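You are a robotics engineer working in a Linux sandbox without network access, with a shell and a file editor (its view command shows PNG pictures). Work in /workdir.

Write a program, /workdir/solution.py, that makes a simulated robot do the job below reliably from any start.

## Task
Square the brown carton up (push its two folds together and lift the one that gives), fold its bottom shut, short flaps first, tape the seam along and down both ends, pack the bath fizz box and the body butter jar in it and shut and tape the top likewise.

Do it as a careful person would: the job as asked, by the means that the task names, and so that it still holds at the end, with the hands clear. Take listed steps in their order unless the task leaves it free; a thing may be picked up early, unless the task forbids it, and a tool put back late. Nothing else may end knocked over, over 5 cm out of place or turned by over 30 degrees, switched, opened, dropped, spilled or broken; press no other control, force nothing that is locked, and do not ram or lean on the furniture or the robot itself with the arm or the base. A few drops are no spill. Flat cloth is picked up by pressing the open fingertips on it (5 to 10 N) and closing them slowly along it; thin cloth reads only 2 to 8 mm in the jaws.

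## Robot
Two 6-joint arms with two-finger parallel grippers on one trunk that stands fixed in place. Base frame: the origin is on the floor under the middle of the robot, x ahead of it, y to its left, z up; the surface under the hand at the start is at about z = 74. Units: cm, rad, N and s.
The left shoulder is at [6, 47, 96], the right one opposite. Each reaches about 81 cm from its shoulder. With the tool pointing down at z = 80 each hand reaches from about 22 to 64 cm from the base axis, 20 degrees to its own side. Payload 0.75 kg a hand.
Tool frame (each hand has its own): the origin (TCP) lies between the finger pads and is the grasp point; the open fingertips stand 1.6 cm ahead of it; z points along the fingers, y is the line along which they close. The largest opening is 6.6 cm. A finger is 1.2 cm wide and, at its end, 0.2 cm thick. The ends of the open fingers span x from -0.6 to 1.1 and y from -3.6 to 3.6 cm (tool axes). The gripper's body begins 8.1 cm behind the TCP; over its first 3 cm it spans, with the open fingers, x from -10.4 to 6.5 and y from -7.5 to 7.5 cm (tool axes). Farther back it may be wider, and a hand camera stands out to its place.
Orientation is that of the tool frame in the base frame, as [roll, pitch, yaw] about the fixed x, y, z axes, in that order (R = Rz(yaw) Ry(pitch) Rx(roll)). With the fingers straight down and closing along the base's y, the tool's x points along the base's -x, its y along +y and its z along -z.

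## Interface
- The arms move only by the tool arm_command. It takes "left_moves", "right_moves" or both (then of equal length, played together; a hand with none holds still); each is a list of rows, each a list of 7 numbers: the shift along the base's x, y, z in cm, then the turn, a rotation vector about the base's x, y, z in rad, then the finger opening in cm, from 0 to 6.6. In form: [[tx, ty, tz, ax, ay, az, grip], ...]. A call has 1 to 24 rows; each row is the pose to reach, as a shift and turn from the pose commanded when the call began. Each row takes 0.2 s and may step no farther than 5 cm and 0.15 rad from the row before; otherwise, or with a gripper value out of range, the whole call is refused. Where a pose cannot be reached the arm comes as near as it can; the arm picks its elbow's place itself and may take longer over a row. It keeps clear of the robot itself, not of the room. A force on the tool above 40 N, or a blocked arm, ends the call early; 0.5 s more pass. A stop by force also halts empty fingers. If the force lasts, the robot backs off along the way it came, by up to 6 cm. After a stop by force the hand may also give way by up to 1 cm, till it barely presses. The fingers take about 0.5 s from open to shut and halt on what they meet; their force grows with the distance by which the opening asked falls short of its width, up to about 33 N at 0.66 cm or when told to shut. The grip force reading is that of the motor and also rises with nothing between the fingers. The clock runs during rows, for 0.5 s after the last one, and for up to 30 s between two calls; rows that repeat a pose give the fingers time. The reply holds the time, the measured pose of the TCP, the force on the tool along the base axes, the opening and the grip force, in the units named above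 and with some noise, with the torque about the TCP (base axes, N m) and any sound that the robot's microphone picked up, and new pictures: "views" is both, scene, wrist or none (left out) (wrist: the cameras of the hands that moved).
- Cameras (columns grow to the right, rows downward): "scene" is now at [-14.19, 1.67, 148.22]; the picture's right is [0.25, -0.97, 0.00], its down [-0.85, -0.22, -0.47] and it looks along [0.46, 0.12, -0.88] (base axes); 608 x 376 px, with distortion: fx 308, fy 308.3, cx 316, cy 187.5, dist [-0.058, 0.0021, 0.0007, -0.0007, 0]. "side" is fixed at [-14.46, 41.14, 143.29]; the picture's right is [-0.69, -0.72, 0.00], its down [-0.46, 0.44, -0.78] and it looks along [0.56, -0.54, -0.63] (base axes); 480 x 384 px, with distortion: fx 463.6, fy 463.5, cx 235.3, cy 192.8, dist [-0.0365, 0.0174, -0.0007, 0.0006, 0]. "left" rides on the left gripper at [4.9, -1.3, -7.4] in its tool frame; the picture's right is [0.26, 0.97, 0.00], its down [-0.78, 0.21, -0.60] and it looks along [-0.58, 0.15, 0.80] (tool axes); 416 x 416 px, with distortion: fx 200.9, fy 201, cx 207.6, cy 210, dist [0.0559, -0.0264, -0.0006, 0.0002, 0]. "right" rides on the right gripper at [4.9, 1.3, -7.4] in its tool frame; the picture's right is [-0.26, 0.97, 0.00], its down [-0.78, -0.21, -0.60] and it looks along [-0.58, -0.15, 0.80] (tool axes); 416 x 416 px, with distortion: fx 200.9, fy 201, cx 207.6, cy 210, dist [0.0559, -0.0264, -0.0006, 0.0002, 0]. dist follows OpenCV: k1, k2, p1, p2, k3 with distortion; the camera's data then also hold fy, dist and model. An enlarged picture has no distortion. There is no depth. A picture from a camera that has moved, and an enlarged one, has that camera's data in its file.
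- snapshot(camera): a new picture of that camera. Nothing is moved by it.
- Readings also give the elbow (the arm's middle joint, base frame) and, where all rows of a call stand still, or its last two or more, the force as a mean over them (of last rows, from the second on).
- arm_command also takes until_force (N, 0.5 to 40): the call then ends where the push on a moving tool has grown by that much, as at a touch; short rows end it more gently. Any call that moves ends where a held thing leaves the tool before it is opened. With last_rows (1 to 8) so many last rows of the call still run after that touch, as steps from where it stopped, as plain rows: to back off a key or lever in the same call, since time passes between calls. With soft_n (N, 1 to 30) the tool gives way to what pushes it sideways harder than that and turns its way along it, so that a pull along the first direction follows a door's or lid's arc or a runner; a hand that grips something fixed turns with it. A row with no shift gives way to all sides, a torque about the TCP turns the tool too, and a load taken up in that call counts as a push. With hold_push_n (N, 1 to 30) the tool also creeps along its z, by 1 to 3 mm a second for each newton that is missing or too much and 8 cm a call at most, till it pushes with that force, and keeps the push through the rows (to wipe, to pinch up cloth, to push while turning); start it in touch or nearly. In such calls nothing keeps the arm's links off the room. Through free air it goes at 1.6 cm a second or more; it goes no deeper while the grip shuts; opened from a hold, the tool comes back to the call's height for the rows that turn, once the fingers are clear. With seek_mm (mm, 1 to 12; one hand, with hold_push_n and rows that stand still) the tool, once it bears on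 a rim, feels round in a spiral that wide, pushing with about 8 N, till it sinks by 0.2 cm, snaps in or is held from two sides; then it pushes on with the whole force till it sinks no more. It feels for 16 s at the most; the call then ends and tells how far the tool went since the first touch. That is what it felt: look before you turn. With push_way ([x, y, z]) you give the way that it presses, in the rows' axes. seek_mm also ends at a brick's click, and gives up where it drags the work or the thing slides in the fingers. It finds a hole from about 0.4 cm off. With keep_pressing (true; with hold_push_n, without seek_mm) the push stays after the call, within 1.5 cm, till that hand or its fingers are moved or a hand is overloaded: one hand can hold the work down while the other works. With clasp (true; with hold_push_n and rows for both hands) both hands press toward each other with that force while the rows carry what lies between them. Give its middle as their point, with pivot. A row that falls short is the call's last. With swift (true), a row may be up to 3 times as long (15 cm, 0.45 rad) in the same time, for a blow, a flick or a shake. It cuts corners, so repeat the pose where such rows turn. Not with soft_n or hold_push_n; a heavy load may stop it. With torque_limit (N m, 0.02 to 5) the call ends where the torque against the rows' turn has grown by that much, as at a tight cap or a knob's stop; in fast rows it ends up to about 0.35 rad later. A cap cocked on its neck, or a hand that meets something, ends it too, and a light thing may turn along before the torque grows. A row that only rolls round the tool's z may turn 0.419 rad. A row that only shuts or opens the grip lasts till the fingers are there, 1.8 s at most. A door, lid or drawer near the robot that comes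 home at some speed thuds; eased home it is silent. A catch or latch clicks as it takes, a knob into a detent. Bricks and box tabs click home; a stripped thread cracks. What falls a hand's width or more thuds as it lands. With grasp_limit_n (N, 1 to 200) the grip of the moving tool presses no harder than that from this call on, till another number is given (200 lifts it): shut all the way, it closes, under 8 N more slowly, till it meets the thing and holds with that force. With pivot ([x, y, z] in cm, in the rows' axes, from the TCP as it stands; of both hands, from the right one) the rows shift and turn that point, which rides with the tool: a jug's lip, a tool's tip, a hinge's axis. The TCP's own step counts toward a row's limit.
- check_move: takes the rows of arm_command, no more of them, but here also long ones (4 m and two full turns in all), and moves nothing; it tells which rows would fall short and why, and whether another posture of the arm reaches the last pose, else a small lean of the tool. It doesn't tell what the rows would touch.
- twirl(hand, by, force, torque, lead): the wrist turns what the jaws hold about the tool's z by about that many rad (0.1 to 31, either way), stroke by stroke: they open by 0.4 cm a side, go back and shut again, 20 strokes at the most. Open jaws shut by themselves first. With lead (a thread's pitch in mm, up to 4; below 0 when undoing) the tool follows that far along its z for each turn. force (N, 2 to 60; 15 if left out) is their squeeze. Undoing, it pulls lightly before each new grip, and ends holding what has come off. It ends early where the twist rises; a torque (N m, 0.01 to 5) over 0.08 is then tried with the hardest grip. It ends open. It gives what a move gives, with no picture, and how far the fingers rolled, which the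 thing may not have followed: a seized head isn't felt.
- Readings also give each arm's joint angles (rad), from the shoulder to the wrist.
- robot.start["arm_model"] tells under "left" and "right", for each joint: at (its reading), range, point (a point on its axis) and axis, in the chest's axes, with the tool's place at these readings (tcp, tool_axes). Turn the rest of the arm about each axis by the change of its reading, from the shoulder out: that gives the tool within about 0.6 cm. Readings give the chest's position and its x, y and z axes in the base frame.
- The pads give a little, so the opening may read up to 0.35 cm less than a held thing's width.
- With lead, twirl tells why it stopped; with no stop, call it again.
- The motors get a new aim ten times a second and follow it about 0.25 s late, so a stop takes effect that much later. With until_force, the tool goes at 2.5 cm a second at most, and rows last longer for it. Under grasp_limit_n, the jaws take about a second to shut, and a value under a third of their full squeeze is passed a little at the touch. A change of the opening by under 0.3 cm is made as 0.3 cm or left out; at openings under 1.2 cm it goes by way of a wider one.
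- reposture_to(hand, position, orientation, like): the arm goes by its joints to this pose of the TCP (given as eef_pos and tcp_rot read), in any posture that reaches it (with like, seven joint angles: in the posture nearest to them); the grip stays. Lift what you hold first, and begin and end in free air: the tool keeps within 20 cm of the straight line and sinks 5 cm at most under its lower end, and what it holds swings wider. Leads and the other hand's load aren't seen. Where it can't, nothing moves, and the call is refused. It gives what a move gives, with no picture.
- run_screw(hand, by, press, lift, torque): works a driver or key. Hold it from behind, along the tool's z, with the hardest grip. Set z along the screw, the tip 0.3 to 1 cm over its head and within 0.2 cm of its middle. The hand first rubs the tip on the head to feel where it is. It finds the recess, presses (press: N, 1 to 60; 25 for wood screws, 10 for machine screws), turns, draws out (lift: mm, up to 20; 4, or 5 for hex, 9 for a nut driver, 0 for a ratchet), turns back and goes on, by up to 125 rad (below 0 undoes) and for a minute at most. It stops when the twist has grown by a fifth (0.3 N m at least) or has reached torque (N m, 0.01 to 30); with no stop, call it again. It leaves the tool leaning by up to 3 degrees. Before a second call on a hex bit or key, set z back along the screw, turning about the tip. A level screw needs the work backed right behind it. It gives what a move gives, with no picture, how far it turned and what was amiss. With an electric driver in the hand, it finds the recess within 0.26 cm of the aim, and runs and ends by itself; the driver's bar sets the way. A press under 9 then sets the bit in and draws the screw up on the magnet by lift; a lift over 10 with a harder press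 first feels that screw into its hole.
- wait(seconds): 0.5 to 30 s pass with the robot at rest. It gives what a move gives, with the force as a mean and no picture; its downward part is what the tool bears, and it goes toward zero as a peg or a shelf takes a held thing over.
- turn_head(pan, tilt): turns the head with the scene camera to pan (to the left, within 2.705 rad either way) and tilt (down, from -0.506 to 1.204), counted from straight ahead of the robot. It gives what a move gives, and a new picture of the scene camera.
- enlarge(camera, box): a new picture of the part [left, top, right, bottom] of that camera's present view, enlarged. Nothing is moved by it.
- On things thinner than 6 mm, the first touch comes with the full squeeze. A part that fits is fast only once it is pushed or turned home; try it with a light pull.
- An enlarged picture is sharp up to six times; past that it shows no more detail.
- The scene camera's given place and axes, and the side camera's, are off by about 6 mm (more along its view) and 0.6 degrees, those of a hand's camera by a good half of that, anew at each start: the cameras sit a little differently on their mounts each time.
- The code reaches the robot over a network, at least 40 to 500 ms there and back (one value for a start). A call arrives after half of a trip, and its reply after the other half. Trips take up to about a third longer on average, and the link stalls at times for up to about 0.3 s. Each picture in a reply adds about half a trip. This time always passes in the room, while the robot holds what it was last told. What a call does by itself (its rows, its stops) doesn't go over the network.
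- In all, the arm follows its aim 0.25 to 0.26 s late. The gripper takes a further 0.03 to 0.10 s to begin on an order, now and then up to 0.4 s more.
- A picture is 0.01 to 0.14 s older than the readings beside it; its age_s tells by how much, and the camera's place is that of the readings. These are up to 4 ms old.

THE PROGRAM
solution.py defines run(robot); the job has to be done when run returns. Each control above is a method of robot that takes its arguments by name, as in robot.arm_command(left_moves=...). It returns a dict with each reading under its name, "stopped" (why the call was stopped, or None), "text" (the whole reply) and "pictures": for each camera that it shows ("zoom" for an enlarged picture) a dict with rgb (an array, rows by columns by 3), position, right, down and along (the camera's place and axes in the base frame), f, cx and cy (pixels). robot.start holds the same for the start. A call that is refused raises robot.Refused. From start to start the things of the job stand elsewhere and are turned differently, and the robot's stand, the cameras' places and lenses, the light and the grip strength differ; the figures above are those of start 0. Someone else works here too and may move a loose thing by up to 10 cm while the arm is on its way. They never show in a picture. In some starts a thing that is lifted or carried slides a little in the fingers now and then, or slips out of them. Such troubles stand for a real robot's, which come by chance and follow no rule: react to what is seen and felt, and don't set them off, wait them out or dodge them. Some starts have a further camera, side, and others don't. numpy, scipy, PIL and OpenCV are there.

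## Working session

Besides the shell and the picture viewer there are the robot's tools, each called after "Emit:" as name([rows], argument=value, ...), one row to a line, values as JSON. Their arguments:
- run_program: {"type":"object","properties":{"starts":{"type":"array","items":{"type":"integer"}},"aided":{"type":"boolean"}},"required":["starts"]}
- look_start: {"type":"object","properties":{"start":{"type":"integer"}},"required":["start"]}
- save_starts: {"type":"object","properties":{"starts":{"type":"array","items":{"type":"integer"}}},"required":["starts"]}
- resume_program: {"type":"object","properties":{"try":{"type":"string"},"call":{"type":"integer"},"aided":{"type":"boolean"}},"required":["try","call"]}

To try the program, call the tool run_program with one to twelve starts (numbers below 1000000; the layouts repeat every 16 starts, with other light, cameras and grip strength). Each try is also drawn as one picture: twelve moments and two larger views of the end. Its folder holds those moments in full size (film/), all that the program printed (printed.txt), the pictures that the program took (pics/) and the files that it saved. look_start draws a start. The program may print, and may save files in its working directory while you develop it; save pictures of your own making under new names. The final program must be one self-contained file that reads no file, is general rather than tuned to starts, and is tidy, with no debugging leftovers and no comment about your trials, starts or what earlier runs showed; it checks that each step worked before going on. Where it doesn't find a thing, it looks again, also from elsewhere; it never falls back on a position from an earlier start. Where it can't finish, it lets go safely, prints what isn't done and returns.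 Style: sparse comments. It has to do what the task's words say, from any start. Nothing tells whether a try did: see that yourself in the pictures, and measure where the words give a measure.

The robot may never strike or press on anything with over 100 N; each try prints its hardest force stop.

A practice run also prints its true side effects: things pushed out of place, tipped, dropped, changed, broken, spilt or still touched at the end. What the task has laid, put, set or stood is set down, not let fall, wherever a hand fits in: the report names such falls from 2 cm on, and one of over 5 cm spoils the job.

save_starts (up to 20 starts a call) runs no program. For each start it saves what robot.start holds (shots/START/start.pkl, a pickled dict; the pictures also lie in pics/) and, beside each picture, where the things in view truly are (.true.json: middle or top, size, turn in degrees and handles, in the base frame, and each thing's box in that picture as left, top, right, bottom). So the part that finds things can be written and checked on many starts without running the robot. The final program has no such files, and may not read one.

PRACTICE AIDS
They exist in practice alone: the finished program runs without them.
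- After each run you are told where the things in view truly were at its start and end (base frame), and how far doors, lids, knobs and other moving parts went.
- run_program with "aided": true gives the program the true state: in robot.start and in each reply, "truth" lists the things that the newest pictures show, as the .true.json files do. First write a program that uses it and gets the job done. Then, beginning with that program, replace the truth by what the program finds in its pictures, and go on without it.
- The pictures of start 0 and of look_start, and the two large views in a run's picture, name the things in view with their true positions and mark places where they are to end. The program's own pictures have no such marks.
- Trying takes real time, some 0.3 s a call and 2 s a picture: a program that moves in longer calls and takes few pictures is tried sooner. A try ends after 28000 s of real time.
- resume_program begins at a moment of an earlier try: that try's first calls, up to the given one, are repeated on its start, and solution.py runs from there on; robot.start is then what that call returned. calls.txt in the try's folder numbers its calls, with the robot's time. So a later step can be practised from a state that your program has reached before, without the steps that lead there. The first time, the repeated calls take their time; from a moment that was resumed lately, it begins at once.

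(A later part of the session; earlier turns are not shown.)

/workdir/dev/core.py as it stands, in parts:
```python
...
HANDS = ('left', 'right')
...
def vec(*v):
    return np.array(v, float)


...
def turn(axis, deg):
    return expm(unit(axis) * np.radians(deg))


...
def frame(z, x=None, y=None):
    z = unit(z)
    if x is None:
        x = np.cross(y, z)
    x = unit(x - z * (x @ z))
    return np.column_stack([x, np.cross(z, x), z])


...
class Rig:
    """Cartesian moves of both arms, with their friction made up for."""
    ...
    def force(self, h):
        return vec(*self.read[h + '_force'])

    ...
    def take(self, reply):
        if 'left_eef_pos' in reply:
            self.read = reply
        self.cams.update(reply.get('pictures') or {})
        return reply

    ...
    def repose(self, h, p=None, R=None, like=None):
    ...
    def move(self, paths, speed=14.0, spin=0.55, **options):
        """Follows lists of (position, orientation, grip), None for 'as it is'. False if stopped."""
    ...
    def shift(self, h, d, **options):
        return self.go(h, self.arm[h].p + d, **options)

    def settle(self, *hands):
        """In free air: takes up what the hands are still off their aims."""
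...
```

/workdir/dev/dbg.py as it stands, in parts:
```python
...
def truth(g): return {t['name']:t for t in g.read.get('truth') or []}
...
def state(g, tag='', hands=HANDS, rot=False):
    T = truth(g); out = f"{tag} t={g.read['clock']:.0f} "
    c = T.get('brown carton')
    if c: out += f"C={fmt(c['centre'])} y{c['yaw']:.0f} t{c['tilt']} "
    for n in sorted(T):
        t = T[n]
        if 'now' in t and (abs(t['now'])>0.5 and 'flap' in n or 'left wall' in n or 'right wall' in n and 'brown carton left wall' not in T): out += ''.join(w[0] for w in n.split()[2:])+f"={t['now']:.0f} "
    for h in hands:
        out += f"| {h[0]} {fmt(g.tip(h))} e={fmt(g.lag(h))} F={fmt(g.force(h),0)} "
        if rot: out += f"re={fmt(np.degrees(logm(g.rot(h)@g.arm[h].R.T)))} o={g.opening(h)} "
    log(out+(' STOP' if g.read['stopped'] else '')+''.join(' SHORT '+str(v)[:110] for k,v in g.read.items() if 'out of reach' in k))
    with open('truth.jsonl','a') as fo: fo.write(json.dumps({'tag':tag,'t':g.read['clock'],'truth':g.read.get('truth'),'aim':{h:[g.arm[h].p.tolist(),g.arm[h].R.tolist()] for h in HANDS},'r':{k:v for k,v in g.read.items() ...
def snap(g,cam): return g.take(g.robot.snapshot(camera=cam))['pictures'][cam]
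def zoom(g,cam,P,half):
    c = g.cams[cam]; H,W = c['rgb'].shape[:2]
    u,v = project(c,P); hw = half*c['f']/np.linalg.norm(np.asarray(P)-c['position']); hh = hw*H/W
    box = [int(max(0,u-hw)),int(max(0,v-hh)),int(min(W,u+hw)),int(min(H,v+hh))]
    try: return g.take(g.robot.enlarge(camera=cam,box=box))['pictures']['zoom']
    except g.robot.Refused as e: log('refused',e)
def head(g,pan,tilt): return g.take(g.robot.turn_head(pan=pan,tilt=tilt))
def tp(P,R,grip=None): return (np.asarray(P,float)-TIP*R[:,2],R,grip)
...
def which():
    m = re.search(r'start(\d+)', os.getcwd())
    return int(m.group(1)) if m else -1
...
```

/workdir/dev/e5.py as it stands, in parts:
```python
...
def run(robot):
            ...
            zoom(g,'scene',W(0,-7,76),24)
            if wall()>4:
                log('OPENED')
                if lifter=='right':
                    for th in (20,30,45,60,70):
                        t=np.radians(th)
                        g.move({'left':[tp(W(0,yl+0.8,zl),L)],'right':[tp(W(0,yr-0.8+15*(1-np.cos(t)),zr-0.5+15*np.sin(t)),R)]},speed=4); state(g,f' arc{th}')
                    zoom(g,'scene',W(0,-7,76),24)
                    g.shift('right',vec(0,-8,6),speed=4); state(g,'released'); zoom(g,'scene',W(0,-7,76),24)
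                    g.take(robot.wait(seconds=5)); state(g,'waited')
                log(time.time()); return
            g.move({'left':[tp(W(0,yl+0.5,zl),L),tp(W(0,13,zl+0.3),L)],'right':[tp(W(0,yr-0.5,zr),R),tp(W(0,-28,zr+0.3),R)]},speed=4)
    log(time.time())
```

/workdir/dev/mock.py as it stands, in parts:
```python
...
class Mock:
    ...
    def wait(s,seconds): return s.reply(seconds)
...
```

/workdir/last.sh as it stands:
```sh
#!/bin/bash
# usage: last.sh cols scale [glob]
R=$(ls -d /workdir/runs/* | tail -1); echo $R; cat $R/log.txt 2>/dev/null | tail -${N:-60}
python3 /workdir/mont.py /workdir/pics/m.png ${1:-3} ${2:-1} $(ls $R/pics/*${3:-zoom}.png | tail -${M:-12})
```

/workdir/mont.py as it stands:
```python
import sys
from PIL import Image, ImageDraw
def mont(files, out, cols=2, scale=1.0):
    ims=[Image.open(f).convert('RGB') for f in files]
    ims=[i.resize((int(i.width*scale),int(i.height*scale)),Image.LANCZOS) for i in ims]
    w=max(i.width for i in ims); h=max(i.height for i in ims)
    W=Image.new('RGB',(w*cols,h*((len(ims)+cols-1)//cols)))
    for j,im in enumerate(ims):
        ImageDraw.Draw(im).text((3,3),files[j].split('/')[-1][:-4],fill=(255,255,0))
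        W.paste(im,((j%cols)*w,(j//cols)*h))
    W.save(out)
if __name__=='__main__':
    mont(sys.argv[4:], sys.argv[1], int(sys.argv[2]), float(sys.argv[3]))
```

```bash
cd /workdir && M=16 N=90 ./last.sh 4 0.8 | cut -c1-220
```

```text
/workdir/runs/014_start12
   gun up roller=44.5,-16.0,80.8 axis=0.38,-0.92,-0.04 dR=3.1,-0.3,-1.7 droller=-0.2,-0.2,-0.0
   gun up2 roller=44.5,-15.8,81.0 axis=0.43,-0.90,0.00 dR=-0.2,0.0,0.2 droller=-0.0,0.1,-0.0
upright t=26 C=34.7,-2.0,74.2 y-87 t0 lw=2 | r 33.2,-18.8,96.7 e=0.1,0.2,-0.0 F=0,-0,-12 re=0.1,-0.0,0.3 o=2.16 
hold t=33 C=34.9,-2.3,74.2 y-87 t0 lw=2 | l 29.0,3.6,75.0 e=0.0,-0.4,0.7 F=-6,12,15 
down 77 t=35 C=34.9,-2.3,74.2 y-87 t0 lw=2 | r 33.0,-18.8,92.7 e=-0.0,0.2,-0.1 F=2,0,2 re=-0.1,-0.1,0.3 o=2.16 
    [0.06, 0.37, 0.24] []
   gun  roller=44.4,-15.9,76.8 axis=0.42,-0.91,-0.00 dR=0.3,-0.2,0.1 droller=-0.2,-0.1,-0.0
down 76.3 t=36 C=35.0,-2.4,74.2 y-87 t0 lw=2 | r 33.1,-18.8,92.2 e=0.1,0.2,0.1 F=2,1,4 re=0.1,-0.7,0.4 o=2.16 
    [0.27, 0.14, 0.28] []
   gun  roller=44.7,-15.8,76.5 axis=0.43,-0.90,0.02 dR=-0.6,-0.5,0.2 droller=-0.2,0.0,-0.1
down 75.7 t=37 C=35.0,-2.4,74.2 y-87 t0 lw=2 | r 33.2,-18.7,91.9 e=0.2,0.3,0.5 F=2,-2,7 re=0.5,-1.9,0.3 o=2.16 
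    [0.34, -0.12, 0.24] []
   gun  roller=45.0,-15.9,76.4 axis=0.42,-0.91,0.02 dR=-0.3,-0.7,-0.2 droller=-0.2,-0.2,-0.2
down 75.0 t=38 C=35.0,-2.4,74.2 y-87 t0 btf=1 lw=2 | r 33.3,-18.7,91.5 e=0.3,0.3,0.7 F=2,1,7 re=0.7,-2.8,0.5 o=2.18 
    [0.23, -0.45, 0.03] []
   gun  roller=45.7,-15.5,76.4 axis=0.43,-0.90,0.02 dR=-0.1,-0.6,0.8 droller=-0.3,0.2,-0.1
pull 4 t=40 C=35.0,-2.4,74.2 y-87 t0 lw=2 | r 30.7,-20.0,91.4 e=0.4,0.2,0.6 F=9,3,-6 re=1.0,-2.3,0.4 o=2.18 
    [0.22, -0.32, -0.03] []
   gun  roller=43.3,-16.6,76.5 axis=0.42,-0.91,-0.00 dR=0.6,-0.5,2.4 droller=-0.3,0.6,-0.0
pull -1 t=42 C=35.0,-2.4,74.2 y-87 t0 lw=2 | r 26.3,-22.2,91.4 e=0.5,0.2,0.6 F=9,4,-5 re=0.8,-2.7,0.3 o=2.18 
    [-0.05, -0.33, -0.32] []
   gun  roller=39.0,-18.9,76.5 axis=0.42,-0.91,0.02 dR=-0.2,-0.7,2.2 droller=-0.3,0.6,-0.1
pull -5 t=44 C=35.0,-2.4,74.2 y-87 t0 lw=2 | r 22.8,-24.0,91.3 e=0.6,0.1,0.6 F=9,4,-5 re=0.9,-3.0,0.6 o=2.18 
    [-0.02, -0.41, -0.22] []
   gun  roller=35.3,-20.5,76.4 axis=0.43,-0.90,0.02 dR=-0.1,-0.6,1.9 droller=-0.3,0.4,0.0
raise t=47 C=35.0,-2.4,74.2 y-87 t0 lw=2 | r 20.5,-24.9,94.8 e=0.1,0.1,0.1 F=1,4,-14 re=-0.2,-0.6,0.1 o=2.18 
    [-0.27, 0.16, -0.36] []
   gun  roller=32.2,-21.6,79.4 axis=0.42,-0.91,-0.00 dR=0.6,0.1,1.4 droller=-0.0,0.4,0.2
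lower t=49 C=35.0,-2.4,74.2 y-87 t0 lw=2 | r 20.5,-25.0,91.6 e=0.6,0.2,0.4 F=0,1,7 re=0.5,-2.3,0.0 o=2.18 
    [0.17, -0.18, 0.1] []
   gun  roller=32.8,-21.7,76.4 axis=0.43,-0.90,0.02 dR=-0.5,-0.3,1.4 droller=-0.2,0.3,0.1
lean 10 t=52 C=35.0,-2.4,74.2 y-87 t0 lw=2 | r 30.2,-20.1,95.6 e=0.3,0.3,0.6 F=-8,-2,1 re=1.4,-1.4,0.8 o=2.18 
    [-0.04, -0.26, -0.23] []
   gun  roller=32.5,-20.9,76.4 axis=0.44,-0.90,-0.00 dR=-0.2,-0.6,1.9 droller=0.3,0.7,-0.0
lean -15 t=54 C=35.0,-2.4,74.2 y-87 t0 lw=2 | r 37.6,-16.5,93.8 e=0.1,0.4,0.5 F=-11,-4,2 re=0.7,-0.3,-0.0 o=2.18 
    [-0.13, 0.13, -0.23] []
   gun  roller=31.5,-21.4,76.4 axis=0.45,-0.89,-0.00 dR=-1.8,-1.0,0.0 droller=0.5,-0.1,-0.3
lean -30 t=56 C=35.0,-2.4,74.2 y-87 t0 lw=2 | r 41.4,-14.7,91.0 e=-0.0,0.4,0.2 F=-16,-7,1 re=0.5,0.2,-0.2 o=2.18 
    [-0.35, 0.14, -0.18] []
   gun  roller=31.0,-21.4,76.4 axis=0.44,-0.90,-0.00 dR=-0.7,-1.0,-0.2 droller=0.6,-0.3,-0.2
lean -40 t=58 C=35.0,-2.4,74.2 y-87 t0 lw=2 | r 43.5,-13.6,88.6 e=-0.1,0.5,0.3 F=-21,-8,3 re=0.7,0.2,0.5 o=2.18 
    [-0.33, -0.06, -0.26] []
   gun  roller=31.3,-21.7,76.4 axis=0.47,-0.88,-0.02 dR=-2.3,-1.6,0.0 droller=0.4,-0.3,-0.5
pull t=60 C=35.0,-2.4,74.2 y-87 t0 lw=2 | r 40.6,-15.3,89.4 e=0.2,0.2,-0.5 F=21,8,-9 re=1.1,-1.0,0.9 o=2.16 
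    [0.15, 0.17, 0.17] []
   gun  roller=28.8,-23.3,76.6 axis=0.47,-0.88,-0.00 dR=-1.1,-1.5,0.8 droller=0.4,-0.1,-0.4
lift t=65 C=35.0,-2.4,74.2 y-87 t0 lw=2 | r 30.0,-20.5,105.9 e=0.1,0.0,0.6 F=13,5,-1 re=0.8,-1.2,0.6 o=2.16 
    [-0.16, 0.26, 0.26] []
   gun  roller=28.8,-23.6,87.1 axis=0.44,-0.90,0.04 dR=-0.3,-2.3,0.7 droller=0.3,0.1,-0.6
    {'name': 'red tape gun', 'centre': [32.7, -21.1, 101.4], 'yaw': -20.0, 'tilt': 88, 'foot_top_z': [85.7, 117.1], 'handles': [[30.7, -21.7, 110.7]]}
```

View /workdir/pics/m.png

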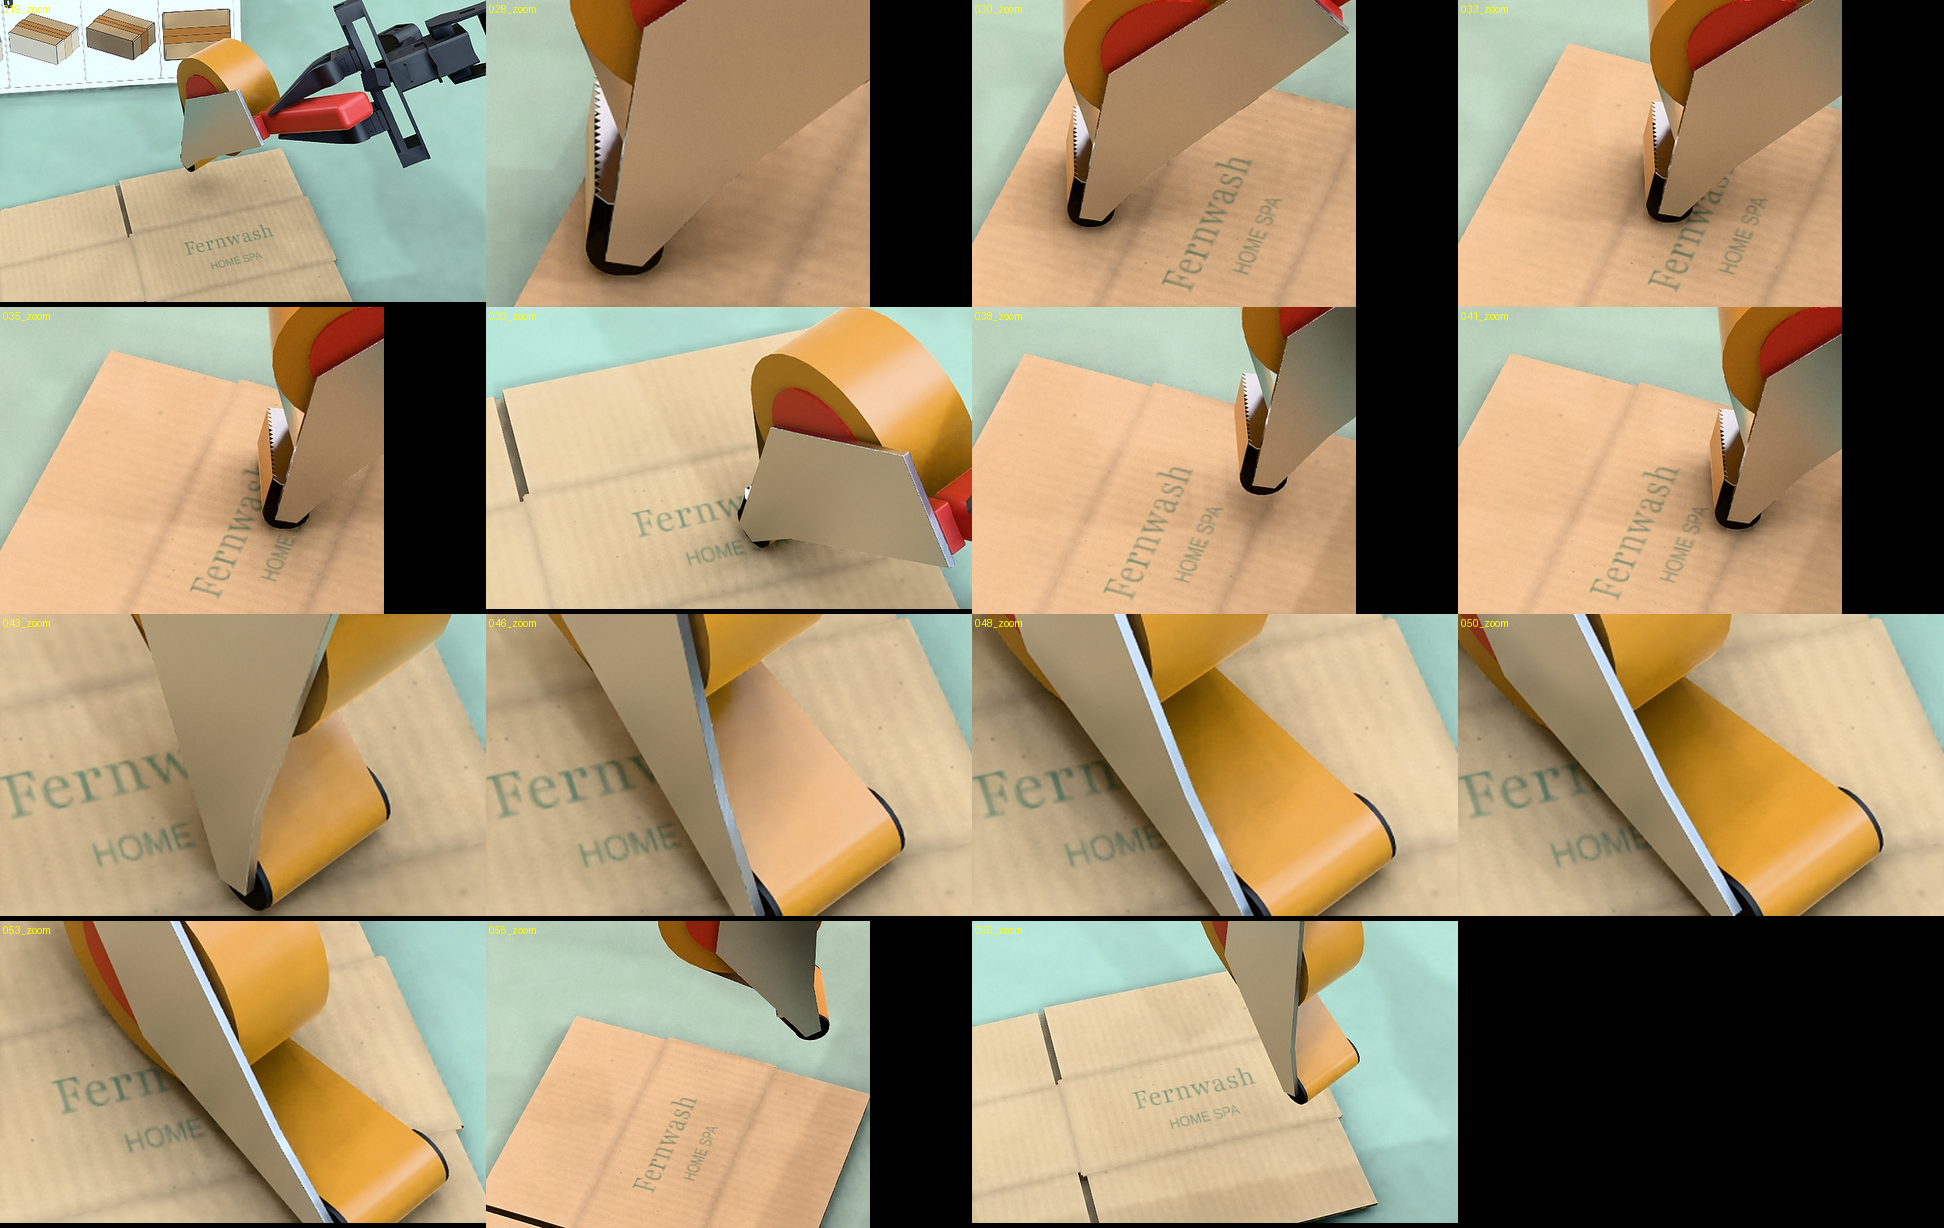

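```bash
cd /workdir && cat > dev/e8.py <<'EOF'
def run(robot):
    g = Rig(robot); s = which()
    for h in HANDS: g.repose(h)
    head(g,0.0,0.85)
    c = vec(*truth(g)['brown carton']['centre']); yaw=truth(g)['brown carton']['yaw']
    Q = turn(Z,yaw+90); W = lambda *v: vec(c[0],c[1],0)+Q@vec(*v)
    def RL(t): return Q@frame(turn(X,-t)@-Z, x=Y)
    def RR(t): return Q@frame(turn(X,t)@-Z, x=-Y)
    def wall():
        T=truth(g)
        return T['brown carton left wall']['now'] if 'brown carton left wall' in T else 180-T['brown carton back wall']['now']
    L,R = RL(22),RR(22)
    g.move({'left':[tp(W(0,13,82),L,0),tp(W(0,13,76),L,0)],'right':[tp(W(0,-28,82),R,0),tp(W(0,-28,76),R,0)]})
    g.settle(*HANDS)
    zl,zr=74.45,74.75
    for dl,dr in ((0,0),(0.15,0.15),(-0.1,0.3),(0.2,-0.2)):
        c = vec(*truth(g)['brown carton']['centre'])
        g.move({'left':[tp(W(0,12.5,zl+dl+.5),L),tp(W(0,11.3,zl+dl),L)],'right':[tp(W(0,-27.5,zr+dr+.5),R),tp(W(0,-26.3,zr+dr),R)]},speed=3)
        for k in range(3,7):
            yl,yr = 11.3-0.4*k, -26.3+0.4*k
            ok=g.move({'left':[tp(W(0,yl,zl+dl),L)],'right':[tp(W(0,yr,zr+dr),R)]},speed=2)
            if not ok or g.force('left')[1]-g.force('right')[1]>36: break
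        state(g,f'push{k}')
        g.move({'right':[tp(W(0,yr+.05,zr+dr+1.2),R),tp(W(0,yr+.3,zr+dr+3.2),R)]},speed=2); state(g,'up')
        if wall()>4 or s<0: break
        g.move({'right':[tp(W(0,yr,zr),R)]},speed=4)
        g.move({'left':[tp(W(0,yl+0.5,zl),L),tp(W(0,13,zl+0.3),L)],'right':[tp(W(0,yr-0.5,zr),R),tp(W(0,-28,zr+0.3),R)]},speed=4)
    def at(th,rho,tl_,tr_,mid,outl=0,outr=0):
        r,a=np.radians([rho,th-rho]); A=21*vec(0,np.cos(r),np.sin(r)); C=15*vec(0,-np.cos(a),np.sin(a))
        B=vec(0,mid-(A+C)[1]/2,74.35); L,R=RL(tl_),RR(tr_); d=min(1,rho/15)*0.8
        return {'left':tp(W(*(B+A+(0.1+outl)*Y))+L[:,2]*d+L[:,0]*0.5*d,L),'right':tp(W(*(B+C-outr*Y))+R[:,2]*0.7+R[:,0]*0.35,R)}
    def go(*a,speed=5):
        g.move({h:[v] for h,v in at(*a).items()},speed=speed); state(g,f'at {a[:2]}')
    if s==44:
        for th in (25,40,55,66): go(th,0,22,22,10.5-(21+15*np.cos(np.radians(th)))/2)
        g.take(robot.wait(seconds=25)); state(g,'held')
        for th in (55,40,25,10): go(th,0,22,22,10.5-(21+15*np.cos(np.radians(th)))/2)
        g.shift('right',vec(0,-4,0)); snap(g,'scene'); state(g,'released'); g.take(robot.wait(seconds=10)); state(g,'later')
        return
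    top={12:120,28:140}.get(s,130)
    for a in ((25,0,22,22,-6.8),(40,8,22,22,-7),(60,20,25,22,-7),(75,28,28,22,-8),(90,35,32,22,-9),(105,41,36,22,-10),(120,47,40,25,-11),(130,52,44,25,-12),(140,57,48,27,-12)):
        if a[0]<=top: go(*a)
        if a[0] in (60,90,top): zoom(g,'scene',W(0,-9,84),26)
    for a in ((top-10,40,50,25,-12),(top-25,25,52,22,-13),(top-40,10,52,22,-14),(top-50,4,48,22,-14)):
        go(*a)
    zoom(g,'scene',W(0,-9,84),26)
    g.move({'left':[(g.arm['left'].p+vec(0,4,0),None,None)],'right':[(g.arm['right'].p+vec(0,-6,0),None,None)]},speed=3); state(g,'released')
    g.take(robot.wait(seconds=10)); zoom(g,'scene',W(0,-9,84),26); state(g,'later')
EOF
cat dev/core.py dev/dbg.py dev/e8.py > solution.py; python3 dev/mock.py 28
```

```text
calls 57 clock 91
left qmin [ 0.46  0.1   1.45  0.02  0.44 -2.23] qmax [0.94 0.8  1.93 1.72 1.36 0.35]
right qmin [ 0.19 -0.02  1.22 -0.01  0.52 -2.01] qmax [1.04 0.44 2.23 0.79 1.6  0.94]
```

Emit:
run_program(starts=[12,28,44], aided=true)

```text
start 12: the program ran to its end; ended at 49 s after 27 calls; force stops 0; side effects: none; picture: runs/015_start12/film.png
truly, at the start (base frame, cm): brown carton middle [34.7, -2.0, 74.2], turned -87.0 degrees; bath fizz box middle [46.5, 24.6, 77.4], turned -86.0 degrees; brown carton inside top [31.0, -2.2, 81.8], turned -87.0 degrees; body butter jar middle [37.4, 24.4, 77.6], turned -89.0 degrees; order board middle [41.7, 24.5, 74.4], turned -89.0 degrees; brown carton left bottom flap middle [26.9, 0.6, 74.8], turned to 0.0 degrees (shut 90.0, open 0.0); brown carton front bottom flap middle [26.6, -2.4, 74.2], turned to 0.0 degrees (shut 90.0, open 0.0); brown carton left wall middle [34.6, 1.0, 74.8], turned to 2.0 degrees (shut 90.0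, open 0.0); brown carton back bottom flap middle [27.4, -17.4, 75.1], turned to 0.0 degrees (shut 90.0, open 0.0); brown carton back wall middle [35.6, -16.9, 75.1], turned to 178.0 degrees (shut 90.0, open 0.0); brown carton left top flap middle [42.3, 1.5, 74.8], turned to 0.0 degrees (shut 90.0, open 0.0); brown carton front top flap middle [42.9, -1.5, 74.2], turned to 0.0 degrees (shut 90.0, open 0.0); brown carton back top flap middle [43.7, -16.5, 75.1], turned to 0.0 degrees (shut 90.0, open 0.0)
truly, at the end (base frame, cm): brown carton middle [35.7, -13.0, 74.2], turned -88.0 degrees; bath fizz box middle [46.5, 24.6, 77.4], turned -86.0 degrees; brown carton inside top [31.9, -13.1, 81.8], turned -88.0 degrees; body butter jar middle [37.4, 24.4, 77.6], turned -89.0 degrees; brown carton left wall middle [35.4, -6.2, 80.9], turned to 58.8 degrees (shut 90.0, open 0.0); brown carton right wall middle [36.2, -27.5, 80.7], turned to 58.8 degrees (shut 90.0, open 0.0); brown carton left bottom flap middle [27.7, -6.5, 80.9], turned to 0.0 degrees (shut 90.0, open 0.0); brown carton left top flap middle [43.1, -5.9, 80.9], turned to 0.0 degrees (shut 90.0, open 0.0); brown carton right bottom flap middle [28.5, -27.8, 80.7], turned to 0.0 degrees (shut 90.0, open 0.0); brown carton right top flap middle [43.9, -27.2, 80.7], turned to -0.0 degrees (shut 90.0, open 0.0); red tape gun middle [41.0, -43.0, 76.9], turned 10.0 degrees; brown carton back wall middle [35.9, -20.7, 87.4], turned to 121.2 degrees (shut 90.0, open 0.0); brown carton back bottom flap middle [27.8, -21.0, 87.4], turned to 0.0 degrees (shut 90.0, open 0.0); brown carton back top flap middle [44.1, -20.4, 87.4], turned to 0.0 degrees (shut 90.0, open 0.0); brown carton front bottom flap middle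 [27.5, -13.3, 74.2], turned to 0.0 degrees (shut 90.0, open 0.0); brown carton front top flap middle [43.8, -12.6, 74.2], turned to 0.0 degrees (shut 90.0, open 0.0)
truly, parts that move: brown carton left bottom flap turns from 90 (shut) to 0 (open) degrees: 0 at the start, 0 to 0 on the way, 0 at the end; brown carton front bottom flap turns from 90 (shut) to 0 (open) degrees: 0 at the start, 0 to 0 on the way, 0 at the end; brown carton left wall turns from 90 (shut) to 0 (open) degrees: 2 at the start, 2 to 122 on the way, 58.8 at the end; brown carton back bottom flap turns from 90 (shut) to 0 (open) degrees: 0 at the start, 0 to 0 on the way, 0 at the end; brown carton back wall turns from 90 (shut) to 0 (open) degrees: 178 at the start, 58 to 178 on the way, 121.2 at the end; brown carton left top flap turns from 90 (shut) to 0 (open) degrees: 0 at the start, 0 to 0 on the way, 0 at the end; brown carton front top flap turns from 90 (shut) to 0 (open) degrees: 0 at the start, 0 to 0 on the way, 0 at the end; brown carton back top flap turns from 90 (shut) to 0 (open) degrees: 0 at the start, 0 to 0 on the way, 0 at the end

start 28: the program ran to its end; ended at 49 s after 29 calls; force stops 0; side effects: none; picture: runs/015_start28/film.png
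truly, at the start (base frame, cm): brown carton middle [34.7, -2.0, 74.2], turned -87.0 degrees; bath fizz box middle [46.5, 24.6, 77.4], turned -86.0 degrees; brown carton inside top [31.0, -2.2, 81.8], turned -87.0 degrees; body butter jar middle [37.4, 24.4, 77.6], turned -89.0 degrees; brown carton back wall middle [35.6, -16.9, 75.1], turned to 178.0 degrees (shut 90.0, open 0.0); brown carton back bottom flap middle [27.4, -17.4, 75.1], turned to 0.0 degrees (shut 90.0, open 0.0); brown carton back top flap middle [43.7, -16.5, 75.1], turned to 0.0 degrees (shut 90.0, open 0.0); brown carton left wall middle [34.6, 1.0, 74.8], turned to 2.0 degrees (shut 90.0, open 0.0); brown carton front bottom flap middle [26.6, -2.4, 74.2], turned to 0.0 degrees (shut 90.0, open 0.0); brown carton left bottom flap middle [26.9, 0.6, 74.8], turned to 0.0 degrees (shut 90.0, open 0.0); brown carton front top flap middle [42.9, -1.5, 74.2], turned to 0.0 degrees (shut 90.0, open 0.0); brown carton left top flap middle [42.3, 1.5, 74.8], turned to 0.0 degrees (shut 90.0, open 0.0); order board middle [41.7, 24.5, 74.4], turned -89.0 degrees; red tape gun middle [41.0, -43.0, 76.9], turned 10.0 degrees; carton leaflet middle [73.2, -5.2, 87.3], turned -96.0 degrees
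truly, at the end (base frame, cm): brown carton middle [35.6, -15.8, 74.2], turned -88.0 degrees; bath fizz box middle [46.5, 24.6, 77.4], turned -86.0 degrees; brown carton inside top [31.9, -15.9, 81.8], turned -88.0 degrees; body butter jar middle [37.4, 24.4, 77.6], turned -89.0 degrees; brown carton left wall middle [35.3, -6.3, 81.8], turned to 80.6 degrees (shut 90.0, open 0.0); brown carton right wall middle [36.0, -27.6, 81.7], turned to 80.6 degrees (shut 90.0, open 0.0); brown carton left top flap middle [43.0, -6.0, 81.8], turned to 0.0 degrees (shut 90.0, open 0.0); brown carton left bottom flap middle [27.6, -6.5, 81.8], turned to 0.0 degrees (shut 90.0, open 0.0); brown carton right bottom flap middle [28.3, -27.9, 81.7], turned to -0.0 degrees (shut 90.0, open 0.0); brown carton right top flap middle [43.7, -27.4, 81.7], turned to -0.0 degrees (shut 90.0, open 0.0); brown carton back wall middle [35.7, -18.2, 89.3], turned to 99.4 degrees (shut 90.0, open 0.0); brown carton back bottom flap middle [27.6, -18.5, 89.3], turned to 0.0 degrees (shut 90.0, open 0.0); red tape gun middle [41.0, -43.0, 76.9], turned 10.0 degrees; brown carton back top flap middle [43.8, -17.9, 89.3], turned to 0.0 degrees (shut 90.0, open 0.0); brown carton front top flap middle [43.7, -15.5, 74.2], turned to 0.2 degrees (shut 90.0, open 0.0); brown carton front bottom flap middle [27.5, -16.0, 74.2], turned to 0.0 degrees (shut 90.0, open 0.0)
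truly, parts that move: brown carton back wall turns from 90 (shut) to 0 (open) degrees: 178 at the start, 45 to 178 on the way, 99.4 at the end; brown carton back bottom flap turns from 90 (shut) to 0 (open) degrees: 0 at the start, 0 to 0 on the way, 0 at the end; brown carton back top flap turns from 90 (shut) to 0 (open) degrees: 0 at the start, 0 to 0 on the way, 0 at the end; brown carton left wall turns from 90 (shut) to 0 (open) degrees: 2 at the start, 2 to 135 on the way, 80.6 at the end; brown carton front bottom flap turns from 90 (shut) to 0 (open) degrees: 0 at the start, 0 to 0 on the way, 0 at the end; brown carton left bottom flap turns from 90 (shut) to 0 (open) degrees: 0 at the start, 0 to 0 on the way, 0 at the end; brown carton front top flap turns from 90 (shut) to 0 (open) degrees: 0 at the start, 0 to 0.2 on the way, 0.2 at the end; brown carton left top flap turns from 90 (shut) to 0 (open) degrees: 0 at the start, 0 to 0 on the way, 0 at the end

start 44: the program ran to its end; ended at 64 s after 21 calls; force stops 0; side effects: order carton left is still touched; picture: runs/015_start44/film.png
truly, at the start (base frame, cm): brown carton middle [34.7, -1.9, 74.2], turned -87.0 degrees; bath fizz box middle [46.5, 24.7, 77.4], turned -86.0 degrees; brown carton inside top [31.0, -2.1, 81.8], turned -87.0 degrees; body butter jar middle [37.4, 24.5, 77.6], turned -89.0 degrees; brown carton left wall middle [34.6, 1.1, 74.8], turned to 2.0 degrees (shut 90.0, open 0.0); order board middle [41.7, 24.6, 74.4], turned -89.0 degrees; brown carton left top flap middle [42.3, 1.5, 74.8], turned to 0.0 degrees (shut 90.0, open 0.0); brown carton left bottom flap middle [26.9, 0.6, 74.8], turned to 0.0 degrees (shut 90.0, open 0.0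); brown carton front top flap middle [42.9, -1.5, 74.2], turned to 0.0 degrees (shut 90.0, open 0.0); brown carton front bottom flap middle [26.6, -2.4, 74.2], turned to 0.0 degrees (shut 90.0, open 0.0); brown carton back wall middle [35.6, -16.9, 75.1], turned to 178.0 degrees (shut 90.0, open 0.0); brown carton back top flap middle [43.7, -16.5, 75.1], turned to 0.0 degrees (shut 90.0, open 0.0); brown carton back bottom flap middle [27.4, -17.4, 75.1], turned to 0.0 degrees (shut 90.0, open 0.0); brown carton right wall middle [35.7, -19.9, 74.4], turned to 2.0 degrees (shut 90.0, open 0.0); brown carton right top flap middle [43.5, -19.5, 74.4], turned to -0.0 degrees (shut 90.0, open 0.0); brown carton right bottom flap middle [28.0, -20.3, 74.4], turned to -0.0 degrees (shut 90.0, open 0.0)
truly, at the end (base frame, cm): brown carton middle [34.9, -1.5, 74.2], turned -87.0 degrees; bath fizz box middle [46.5, 24.7, 77.4], turned -86.0 degrees; brown carton inside top [31.2, -1.7, 81.9], turned -87.0 degrees; body butter jar middle [37.4, 24.5, 77.6], turned -89.0 degrees; brown carton left wall middle [34.7, 2.2, 77.7], turned to 24.2 degrees (shut 90.0, open 0.0); brown carton left top flap middle [42.4, 2.6, 77.7], turned to 0.0 degrees (shut 90.0, open 0.0); brown carton left bottom flap middle [27.0, 1.8, 77.7], turned to 0.0 degrees (shut 90.0, open 0.0); red tape gun middle [41.0, -43.0, 76.9], turned 10.0 degrees; brown carton right wall middle [35.8, -18.9, 77.2], turned to 24.2 degrees (shut 90.0, open 0.0); brown carton front top flap middle [43.0, -1.1, 74.2], turned to -0.0 degrees (shut 90.0, open 0.0); brown carton front bottom flap middle [26.8, -1.9, 74.2], turned to -0.0 degrees (shut 90.0, open 0.0); brown carton right bottom flap middle [28.0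, -19.3, 77.2], turned to -0.0 degrees (shut 90.0, open 0.0); brown carton right top flap middle [43.5, -18.5, 77.2], turned to -0.0 degrees (shut 90.0, open 0.0); order board middle [41.7, 24.6, 74.4], turned -89.0 degrees; brown carton back wall middle [35.6, -15.2, 80.7], turned to 155.8 degrees (shut 90.0, open 0.0); brown carton back bottom flap middle [27.5, -15.6, 80.7], turned to 0.0 degrees (shut 90.0, open 0.0)
truly, parts that move: brown carton left wall turns from 90 (shut) to 0 (open) degrees: 2 at the start, 2 to 65 on the way, 24.2 at the end; brown carton left top flap turns from 90 (shut) to 0 (open) degrees: 0 at the start, 0 to 0 on the way, 0 at the end; brown carton left bottom flap turns from 90 (shut) to 0 (open) degrees: 0 at the start, 0 to 0 on the way, 0 at the end; brown carton front top flap turns from 90 (shut) to 0 (open) degrees: 0 at the start, 0 to 0 on the way, -0 at the end; brown carton front bottom flap turns from 90 (shut) to 0 (open) degrees: 0 at the start, 0 to 0 on the way, -0 at the end; brown carton back wall turns from 90 (shut) to 0 (open) degrees: 178 at the start, 115 to 178 on the way, 155.8 at the end; brown carton back top flap turns from 90 (shut) to 0 (open) degrees: 0 at the start, 0 to 0 on the way, 0 at the end; brown carton back bottom flap turns from 90 (shut) to 0 (open) degrees: 0 at the start, 0 to 0 on the way, 0 at the end
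```

```bash
cd /workdir && for r in $(ls -d runs/* | tail -3); do echo $r; cat $r/log.txt | sed 's/ F=[-0-9,]*//g'; done; python3 mont.py pics/m.png 5 0.65 $(ls -d runs/* | tail -3 | head -2 | sed 's|$|/pics/*zoom.png|')
```

```text
runs/015_start12
push4 t=13 C=34.9,-2.0,74.2 y-87 t0 lw=2 | l 34.4,8.3,74.4 e=0.2,0.6,-0.0 | r 36.6,-27.3,74.6 e=0.6,-0.7,-0.2 
up t=16 C=35.0,-2.0,74.2 y-87 t0 lw=15 | l 34.5,8.3,74.4 e=0.3,0.6,-0.0 | r 36.4,-27.0,77.9 e=0.4,-0.7,-0.1 
at (25, 0) t=17 C=34.9,-1.5,75.0 y-87 t4 lw=12 | l 34.4,8.9,74.4 e=0.3,0.3,0.1 | r 36.1,-26.4,79.9 e=0.1,-0.3,0.0 
at (40, 8) t=19 C=34.7,-1.6,76.2 y-87 t2 lw=17 | l 34.2,8.8,76.0 e=0.1,0.9,-0.8 | r 36.3,-26.3,81.4 e=0.3,-0.5,-0.2 
at (60, 20) t=20 C=34.8,-3.0,77.3 y-87 t18 lw=56 | l 34.3,6.9,80.6 e=0.1,0.2,-0.0 | r 36.2,-25.0,83.3 e=0.3,-0.3,0.1 
at (75, 28) t=22 C=35.1,-4.5,78.7 y-87 t25 lw=71 | l 34.6,4.9,83.2 e=0.3,0.4,-0.1 | r 36.4,-24.7,84.7 e=0.5,-0.3,0.2 
at (90, 35) t=24 C=35.3,-6.3,80.0 y-87 t34 lw=88 | l 35.0,2.4,85.9 e=0.5,0.5,0.4 | r 36.3,-24.1,86.1 e=0.4,-0.2,0.2 
at (105, 41) t=26 C=35.5,-8.3,81.0 y-88 t41 lw=104 | l 35.4,-0.4,87.8 e=0.7,0.4,0.5 | r 36.2,-23.3,87.3 e=0.3,-0.1,0.3 
at (120, 47) t=28 C=35.7,-10.6,81.9 y-89 t48 lw=122 | l 35.6,-3.6,89.6 e=0.8,0.2,0.8 | r 36.1,-22.2,88.3 e=0.3,0.1,0.4 
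at (110, 40) t=29 C=35.7,-11.1,80.7 y-89 t39 lw=110 | l 35.5,-3.2,87.4 e=0.7,0.4,0.4 | r 36.1,-24.5,88.1 e=0.2,0.0,0.4 
at (95, 25) t=31 C=35.7,-11.9,78.2 y-88 t23 lw=92 | l 35.2,-2.5,82.4 e=0.4,0.7,-0.0 | r 36.3,-27.3,88.0 e=0.3,-0.2,0.4 
at (80, 10) t=33 C=35.7,-12.9,75.7 y-88 t9 lw=78 | l 35.1,-2.9,77.4 e=0.3,0.4,-0.1 | r 36.2,-28.9,88.1 e=0.1,0.0,0.4 
at (70, 4) t=34 C=35.6,-13.0,74.7 y-88 t3 lw=70 | l 34.7,-2.5,75.6 e=-0.0,-0.1,-0.0 | r 36.5,-29.5,87.8 e=0.4,0.0,0.6 
released t=37 C=35.7,-13.0,74.2 y-88 t0 lw=59 | l 34.8,1.5,75.6 e=0.0,0.0,0.0 | r 36.2,-35.4,87.3 e=0.0,0.1,0.0 
later t=48 C=35.7,-13.0,74.2 y-88 t0 lw=59 | l 34.8,1.6,75.6 e=0.1,0.1,0.0 | r 36.2,-35.4,87.3 e=0.0,0.1,0.0 
runs/015_start28
push4 t=13 C=35.0,-2.1,74.2 y-87 t0 lw=2 | l 34.5,8.3,74.4 e=0.3,0.6,-0.0 | r 36.6,-27.4,74.6 e=0.6,-0.7,-0.1 
up t=15 C=35.0,-2.1,74.2 y-87 t0 lw=15 | l 34.5,8.2,74.4 e=0.3,0.5,-0.0 | r 36.4,-27.1,77.9 e=0.4,-0.7,-0.1 
at (25, 0) t=16 C=35.0,-1.7,74.6 y-87 t2 lw=18 | l 34.5,8.7,74.4 e=0.4,0.1,0.1 | r 36.2,-26.4,79.9 e=0.2,-0.2,-0.1 
at (40, 8) t=18 C=34.8,-2.1,75.4 y-87 t4 lw=31 | l 34.2,8.3,76.3 e=0.1,0.4,-0.5 | r 36.2,-26.0,81.6 e=0.2,-0.2,0.1 
at (60, 20) t=19 C=34.9,-3.0,77.2 y-87 t17 lw=55 | l 34.4,7.0,80.3 e=0.2,0.3,-0.4 | r 36.2,-25.0,83.4 e=0.3,-0.3,0.2 
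at (75, 28) t=21 C=35.2,-4.4,78.7 y-87 t26 lw=72 | l 34.9,5.0,83.2 e=0.5,0.6,-0.1 | r 36.2,-24.6,84.8 e=0.3,-0.1,0.3 
at (90, 35) t=23 C=35.4,-6.4,80.0 y-88 t34 lw=89 | l 35.2,2.3,85.9 e=0.7,0.3,0.4 | r 36.1,-24.0,86.2 e=0.3,-0.1,0.3 
at (105, 41) t=24 C=35.6,-8.4,80.9 y-89 t40 lw=105 | l 35.5,-0.5,87.6 e=0.8,0.4,0.4 | r 36.1,-23.3,87.4 e=0.3,-0.0,0.4 
at (120, 47) t=26 C=35.6,-10.9,81.8 y-89 t47 lw=123 | l 35.6,-3.7,89.4 e=0.8,0.0,0.5 | r 35.9,-22.2,88.4 e=0.2,0.2,0.5 
at (130, 52) t=27 C=35.7,-12.5,82.4 y-90 t52 lw=133 | l 35.7,-6.1,90.7 e=0.8,0.0,0.6 | r 35.8,-21.9,88.7 e=0.1,0.1,0.4 
at (140, 57) t=28 C=36.1,-12.9,82.5 y-93 t52 lw=135 | l 36.5,-6.5,90.7 e=1.4,1.0,-0.4 | r 36.3,-21.7,88.9 e=0.6,-1.1,0.4 
at (130, 40) t=30 C=35.6,-14.1,80.6 y-90 t38 lw=131 | l 35.6,-6.0,87.0 e=0.7,0.2,-0.0 | r 35.7,-22.0,89.0 e=-0.1,-0.0,0.4 
at (115, 25) t=32 C=35.6,-15.0,78.2 y-89 t23 lw=115 | l 35.3,-5.6,82.2 e=0.4,0.2,-0.2 | r 35.9,-24.5,89.1 e=0.0,0.0,0.5 
at (100, 10) t=34 C=35.7,-15.9,75.7 y-88 t9 lw=100 | l 35.3,-5.7,77.3 e=0.4,0.1,-0.2 | r 36.0,-26.1,89.2 e=0.0,0.2,0.6 
at (90, 4) t=35 C=35.6,-15.8,74.2 y-88 t0 lw=89 | l 35.0,-5.1,75.6 e=0.1,-0.2,-0.0 | r 36.0,-26.7,89.2 e=-0.0,0.3,0.6 
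released t=38 C=35.6,-15.8,74.2 y-88 t0 lw=81 | l 34.9,-1.2,75.5 e=0.0,-0.2,-0.1 | r 36.0,-33.0,88.6 e=-0.0,-0.0,0.1 
later t=48 C=35.6,-15.8,74.2 y-88 t0 lw=81 | l 34.9,-1.1,75.5 e=0.1,-0.1,-0.1 | r 35.9,-33.1,88.6 e=-0.1,-0.1,0.1 
runs/015_start44
push4 t=12 C=34.9,-1.9,74.2 y-87 t0 lw=2 | l 34.5,8.4,74.4 e=0.3,0.6,-0.0 | r 36.5,-27.2,74.6 e=0.5,-0.7,-0.1 
up t=15 C=34.9,-1.9,74.2 y-87 t0 lw=15 | l 34.5,8.4,74.4 e=0.3,0.6,-0.0 | r 36.4,-26.9,77.8 e=0.4,-0.7,-0.1 
at (25, 0) t=16 C=34.9,-1.5,75.0 y-87 t4 lw=12 | l 34.5,8.8,74.4 e=0.4,0.2,0.1 | r 36.2,-26.4,79.8 e=0.3,-0.4,-0.1 
at (40, 0) t=18 C=34.9,-1.5,74.4 y-87 t1 lw=36 | l 34.6,9.0,74.4 e=0.4,0.3,0.1 | r 36.1,-24.3,83.2 e=0.3,-0.3,-0.0 
at (55, 0) t=19 C=34.9,-1.6,74.3 y-87 t0 lw=53 | l 34.6,9.0,74.4 e=0.4,0.3,0.1 | r 35.9,-21.3,85.9 e=0.2,-0.3,0.1 
at (66, 0) t=20 C=34.9,-1.6,74.3 y-87 t1 lw=65 | l 34.6,9.0,74.4 e=0.4,0.3,0.1 | r 35.9,-18.9,87.5 e=0.3,-0.3,0.2 
held t=46 C=34.9,-1.6,74.3 y-87 t1 lw=65 | l 34.6,9.0,74.4 e=0.4,0.3,0.1 | r 35.9,-18.8,87.5 e=0.3,-0.3,0.3 
at (55, 0) t=47 C=34.9,-1.6,74.3 y-87 t0 lw=54 | l 34.6,9.0,74.4 e=0.4,0.3,0.1 | r 35.9,-21.2,86.1 e=0.2,-0.1,0.2 
at (40, 0) t=49 C=34.9,-1.5,74.2 y-87 t0 lw=38 | l 34.6,9.0,74.4 e=0.4,0.3,0.1 | r 36.0,-24.1,83.2 e=0.1,-0.1,-0.0 
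at (25, 0) t=50 C=34.9,-1.5,74.2 y-87 t0 lw=24 | l 34.5,8.9,74.4 e=0.4,0.3,0.1 | r 36.0,-26.0,79.8 e=-0.0,-0.0,-0.1 
at (10, 0) t=52 C=34.9,-1.5,74.2 y-87 t0 lw=24 | l 34.5,8.9,74.4 e=0.4,0.2,0.1 | r 36.0,-27.3,76.1 e=-0.0,-0.1,-0.1 
released t=53 C=34.9,-1.5,74.2 y-87 t0 lw=24 | l 34.5,8.9,74.4 e=0.4,0.2,0.1 | r 36.0,-31.3,76.2 e=-0.0,-0.1,-0.0 
later t=64 C=34.9,-1.5,74.2 y-87 t0 lw=24 | l 34.5,8.9,74.4 e=0.4,0.2,0.1 | r 36.0,-31.4,76.1 e=-0.0,-0.2,-0.0 
```

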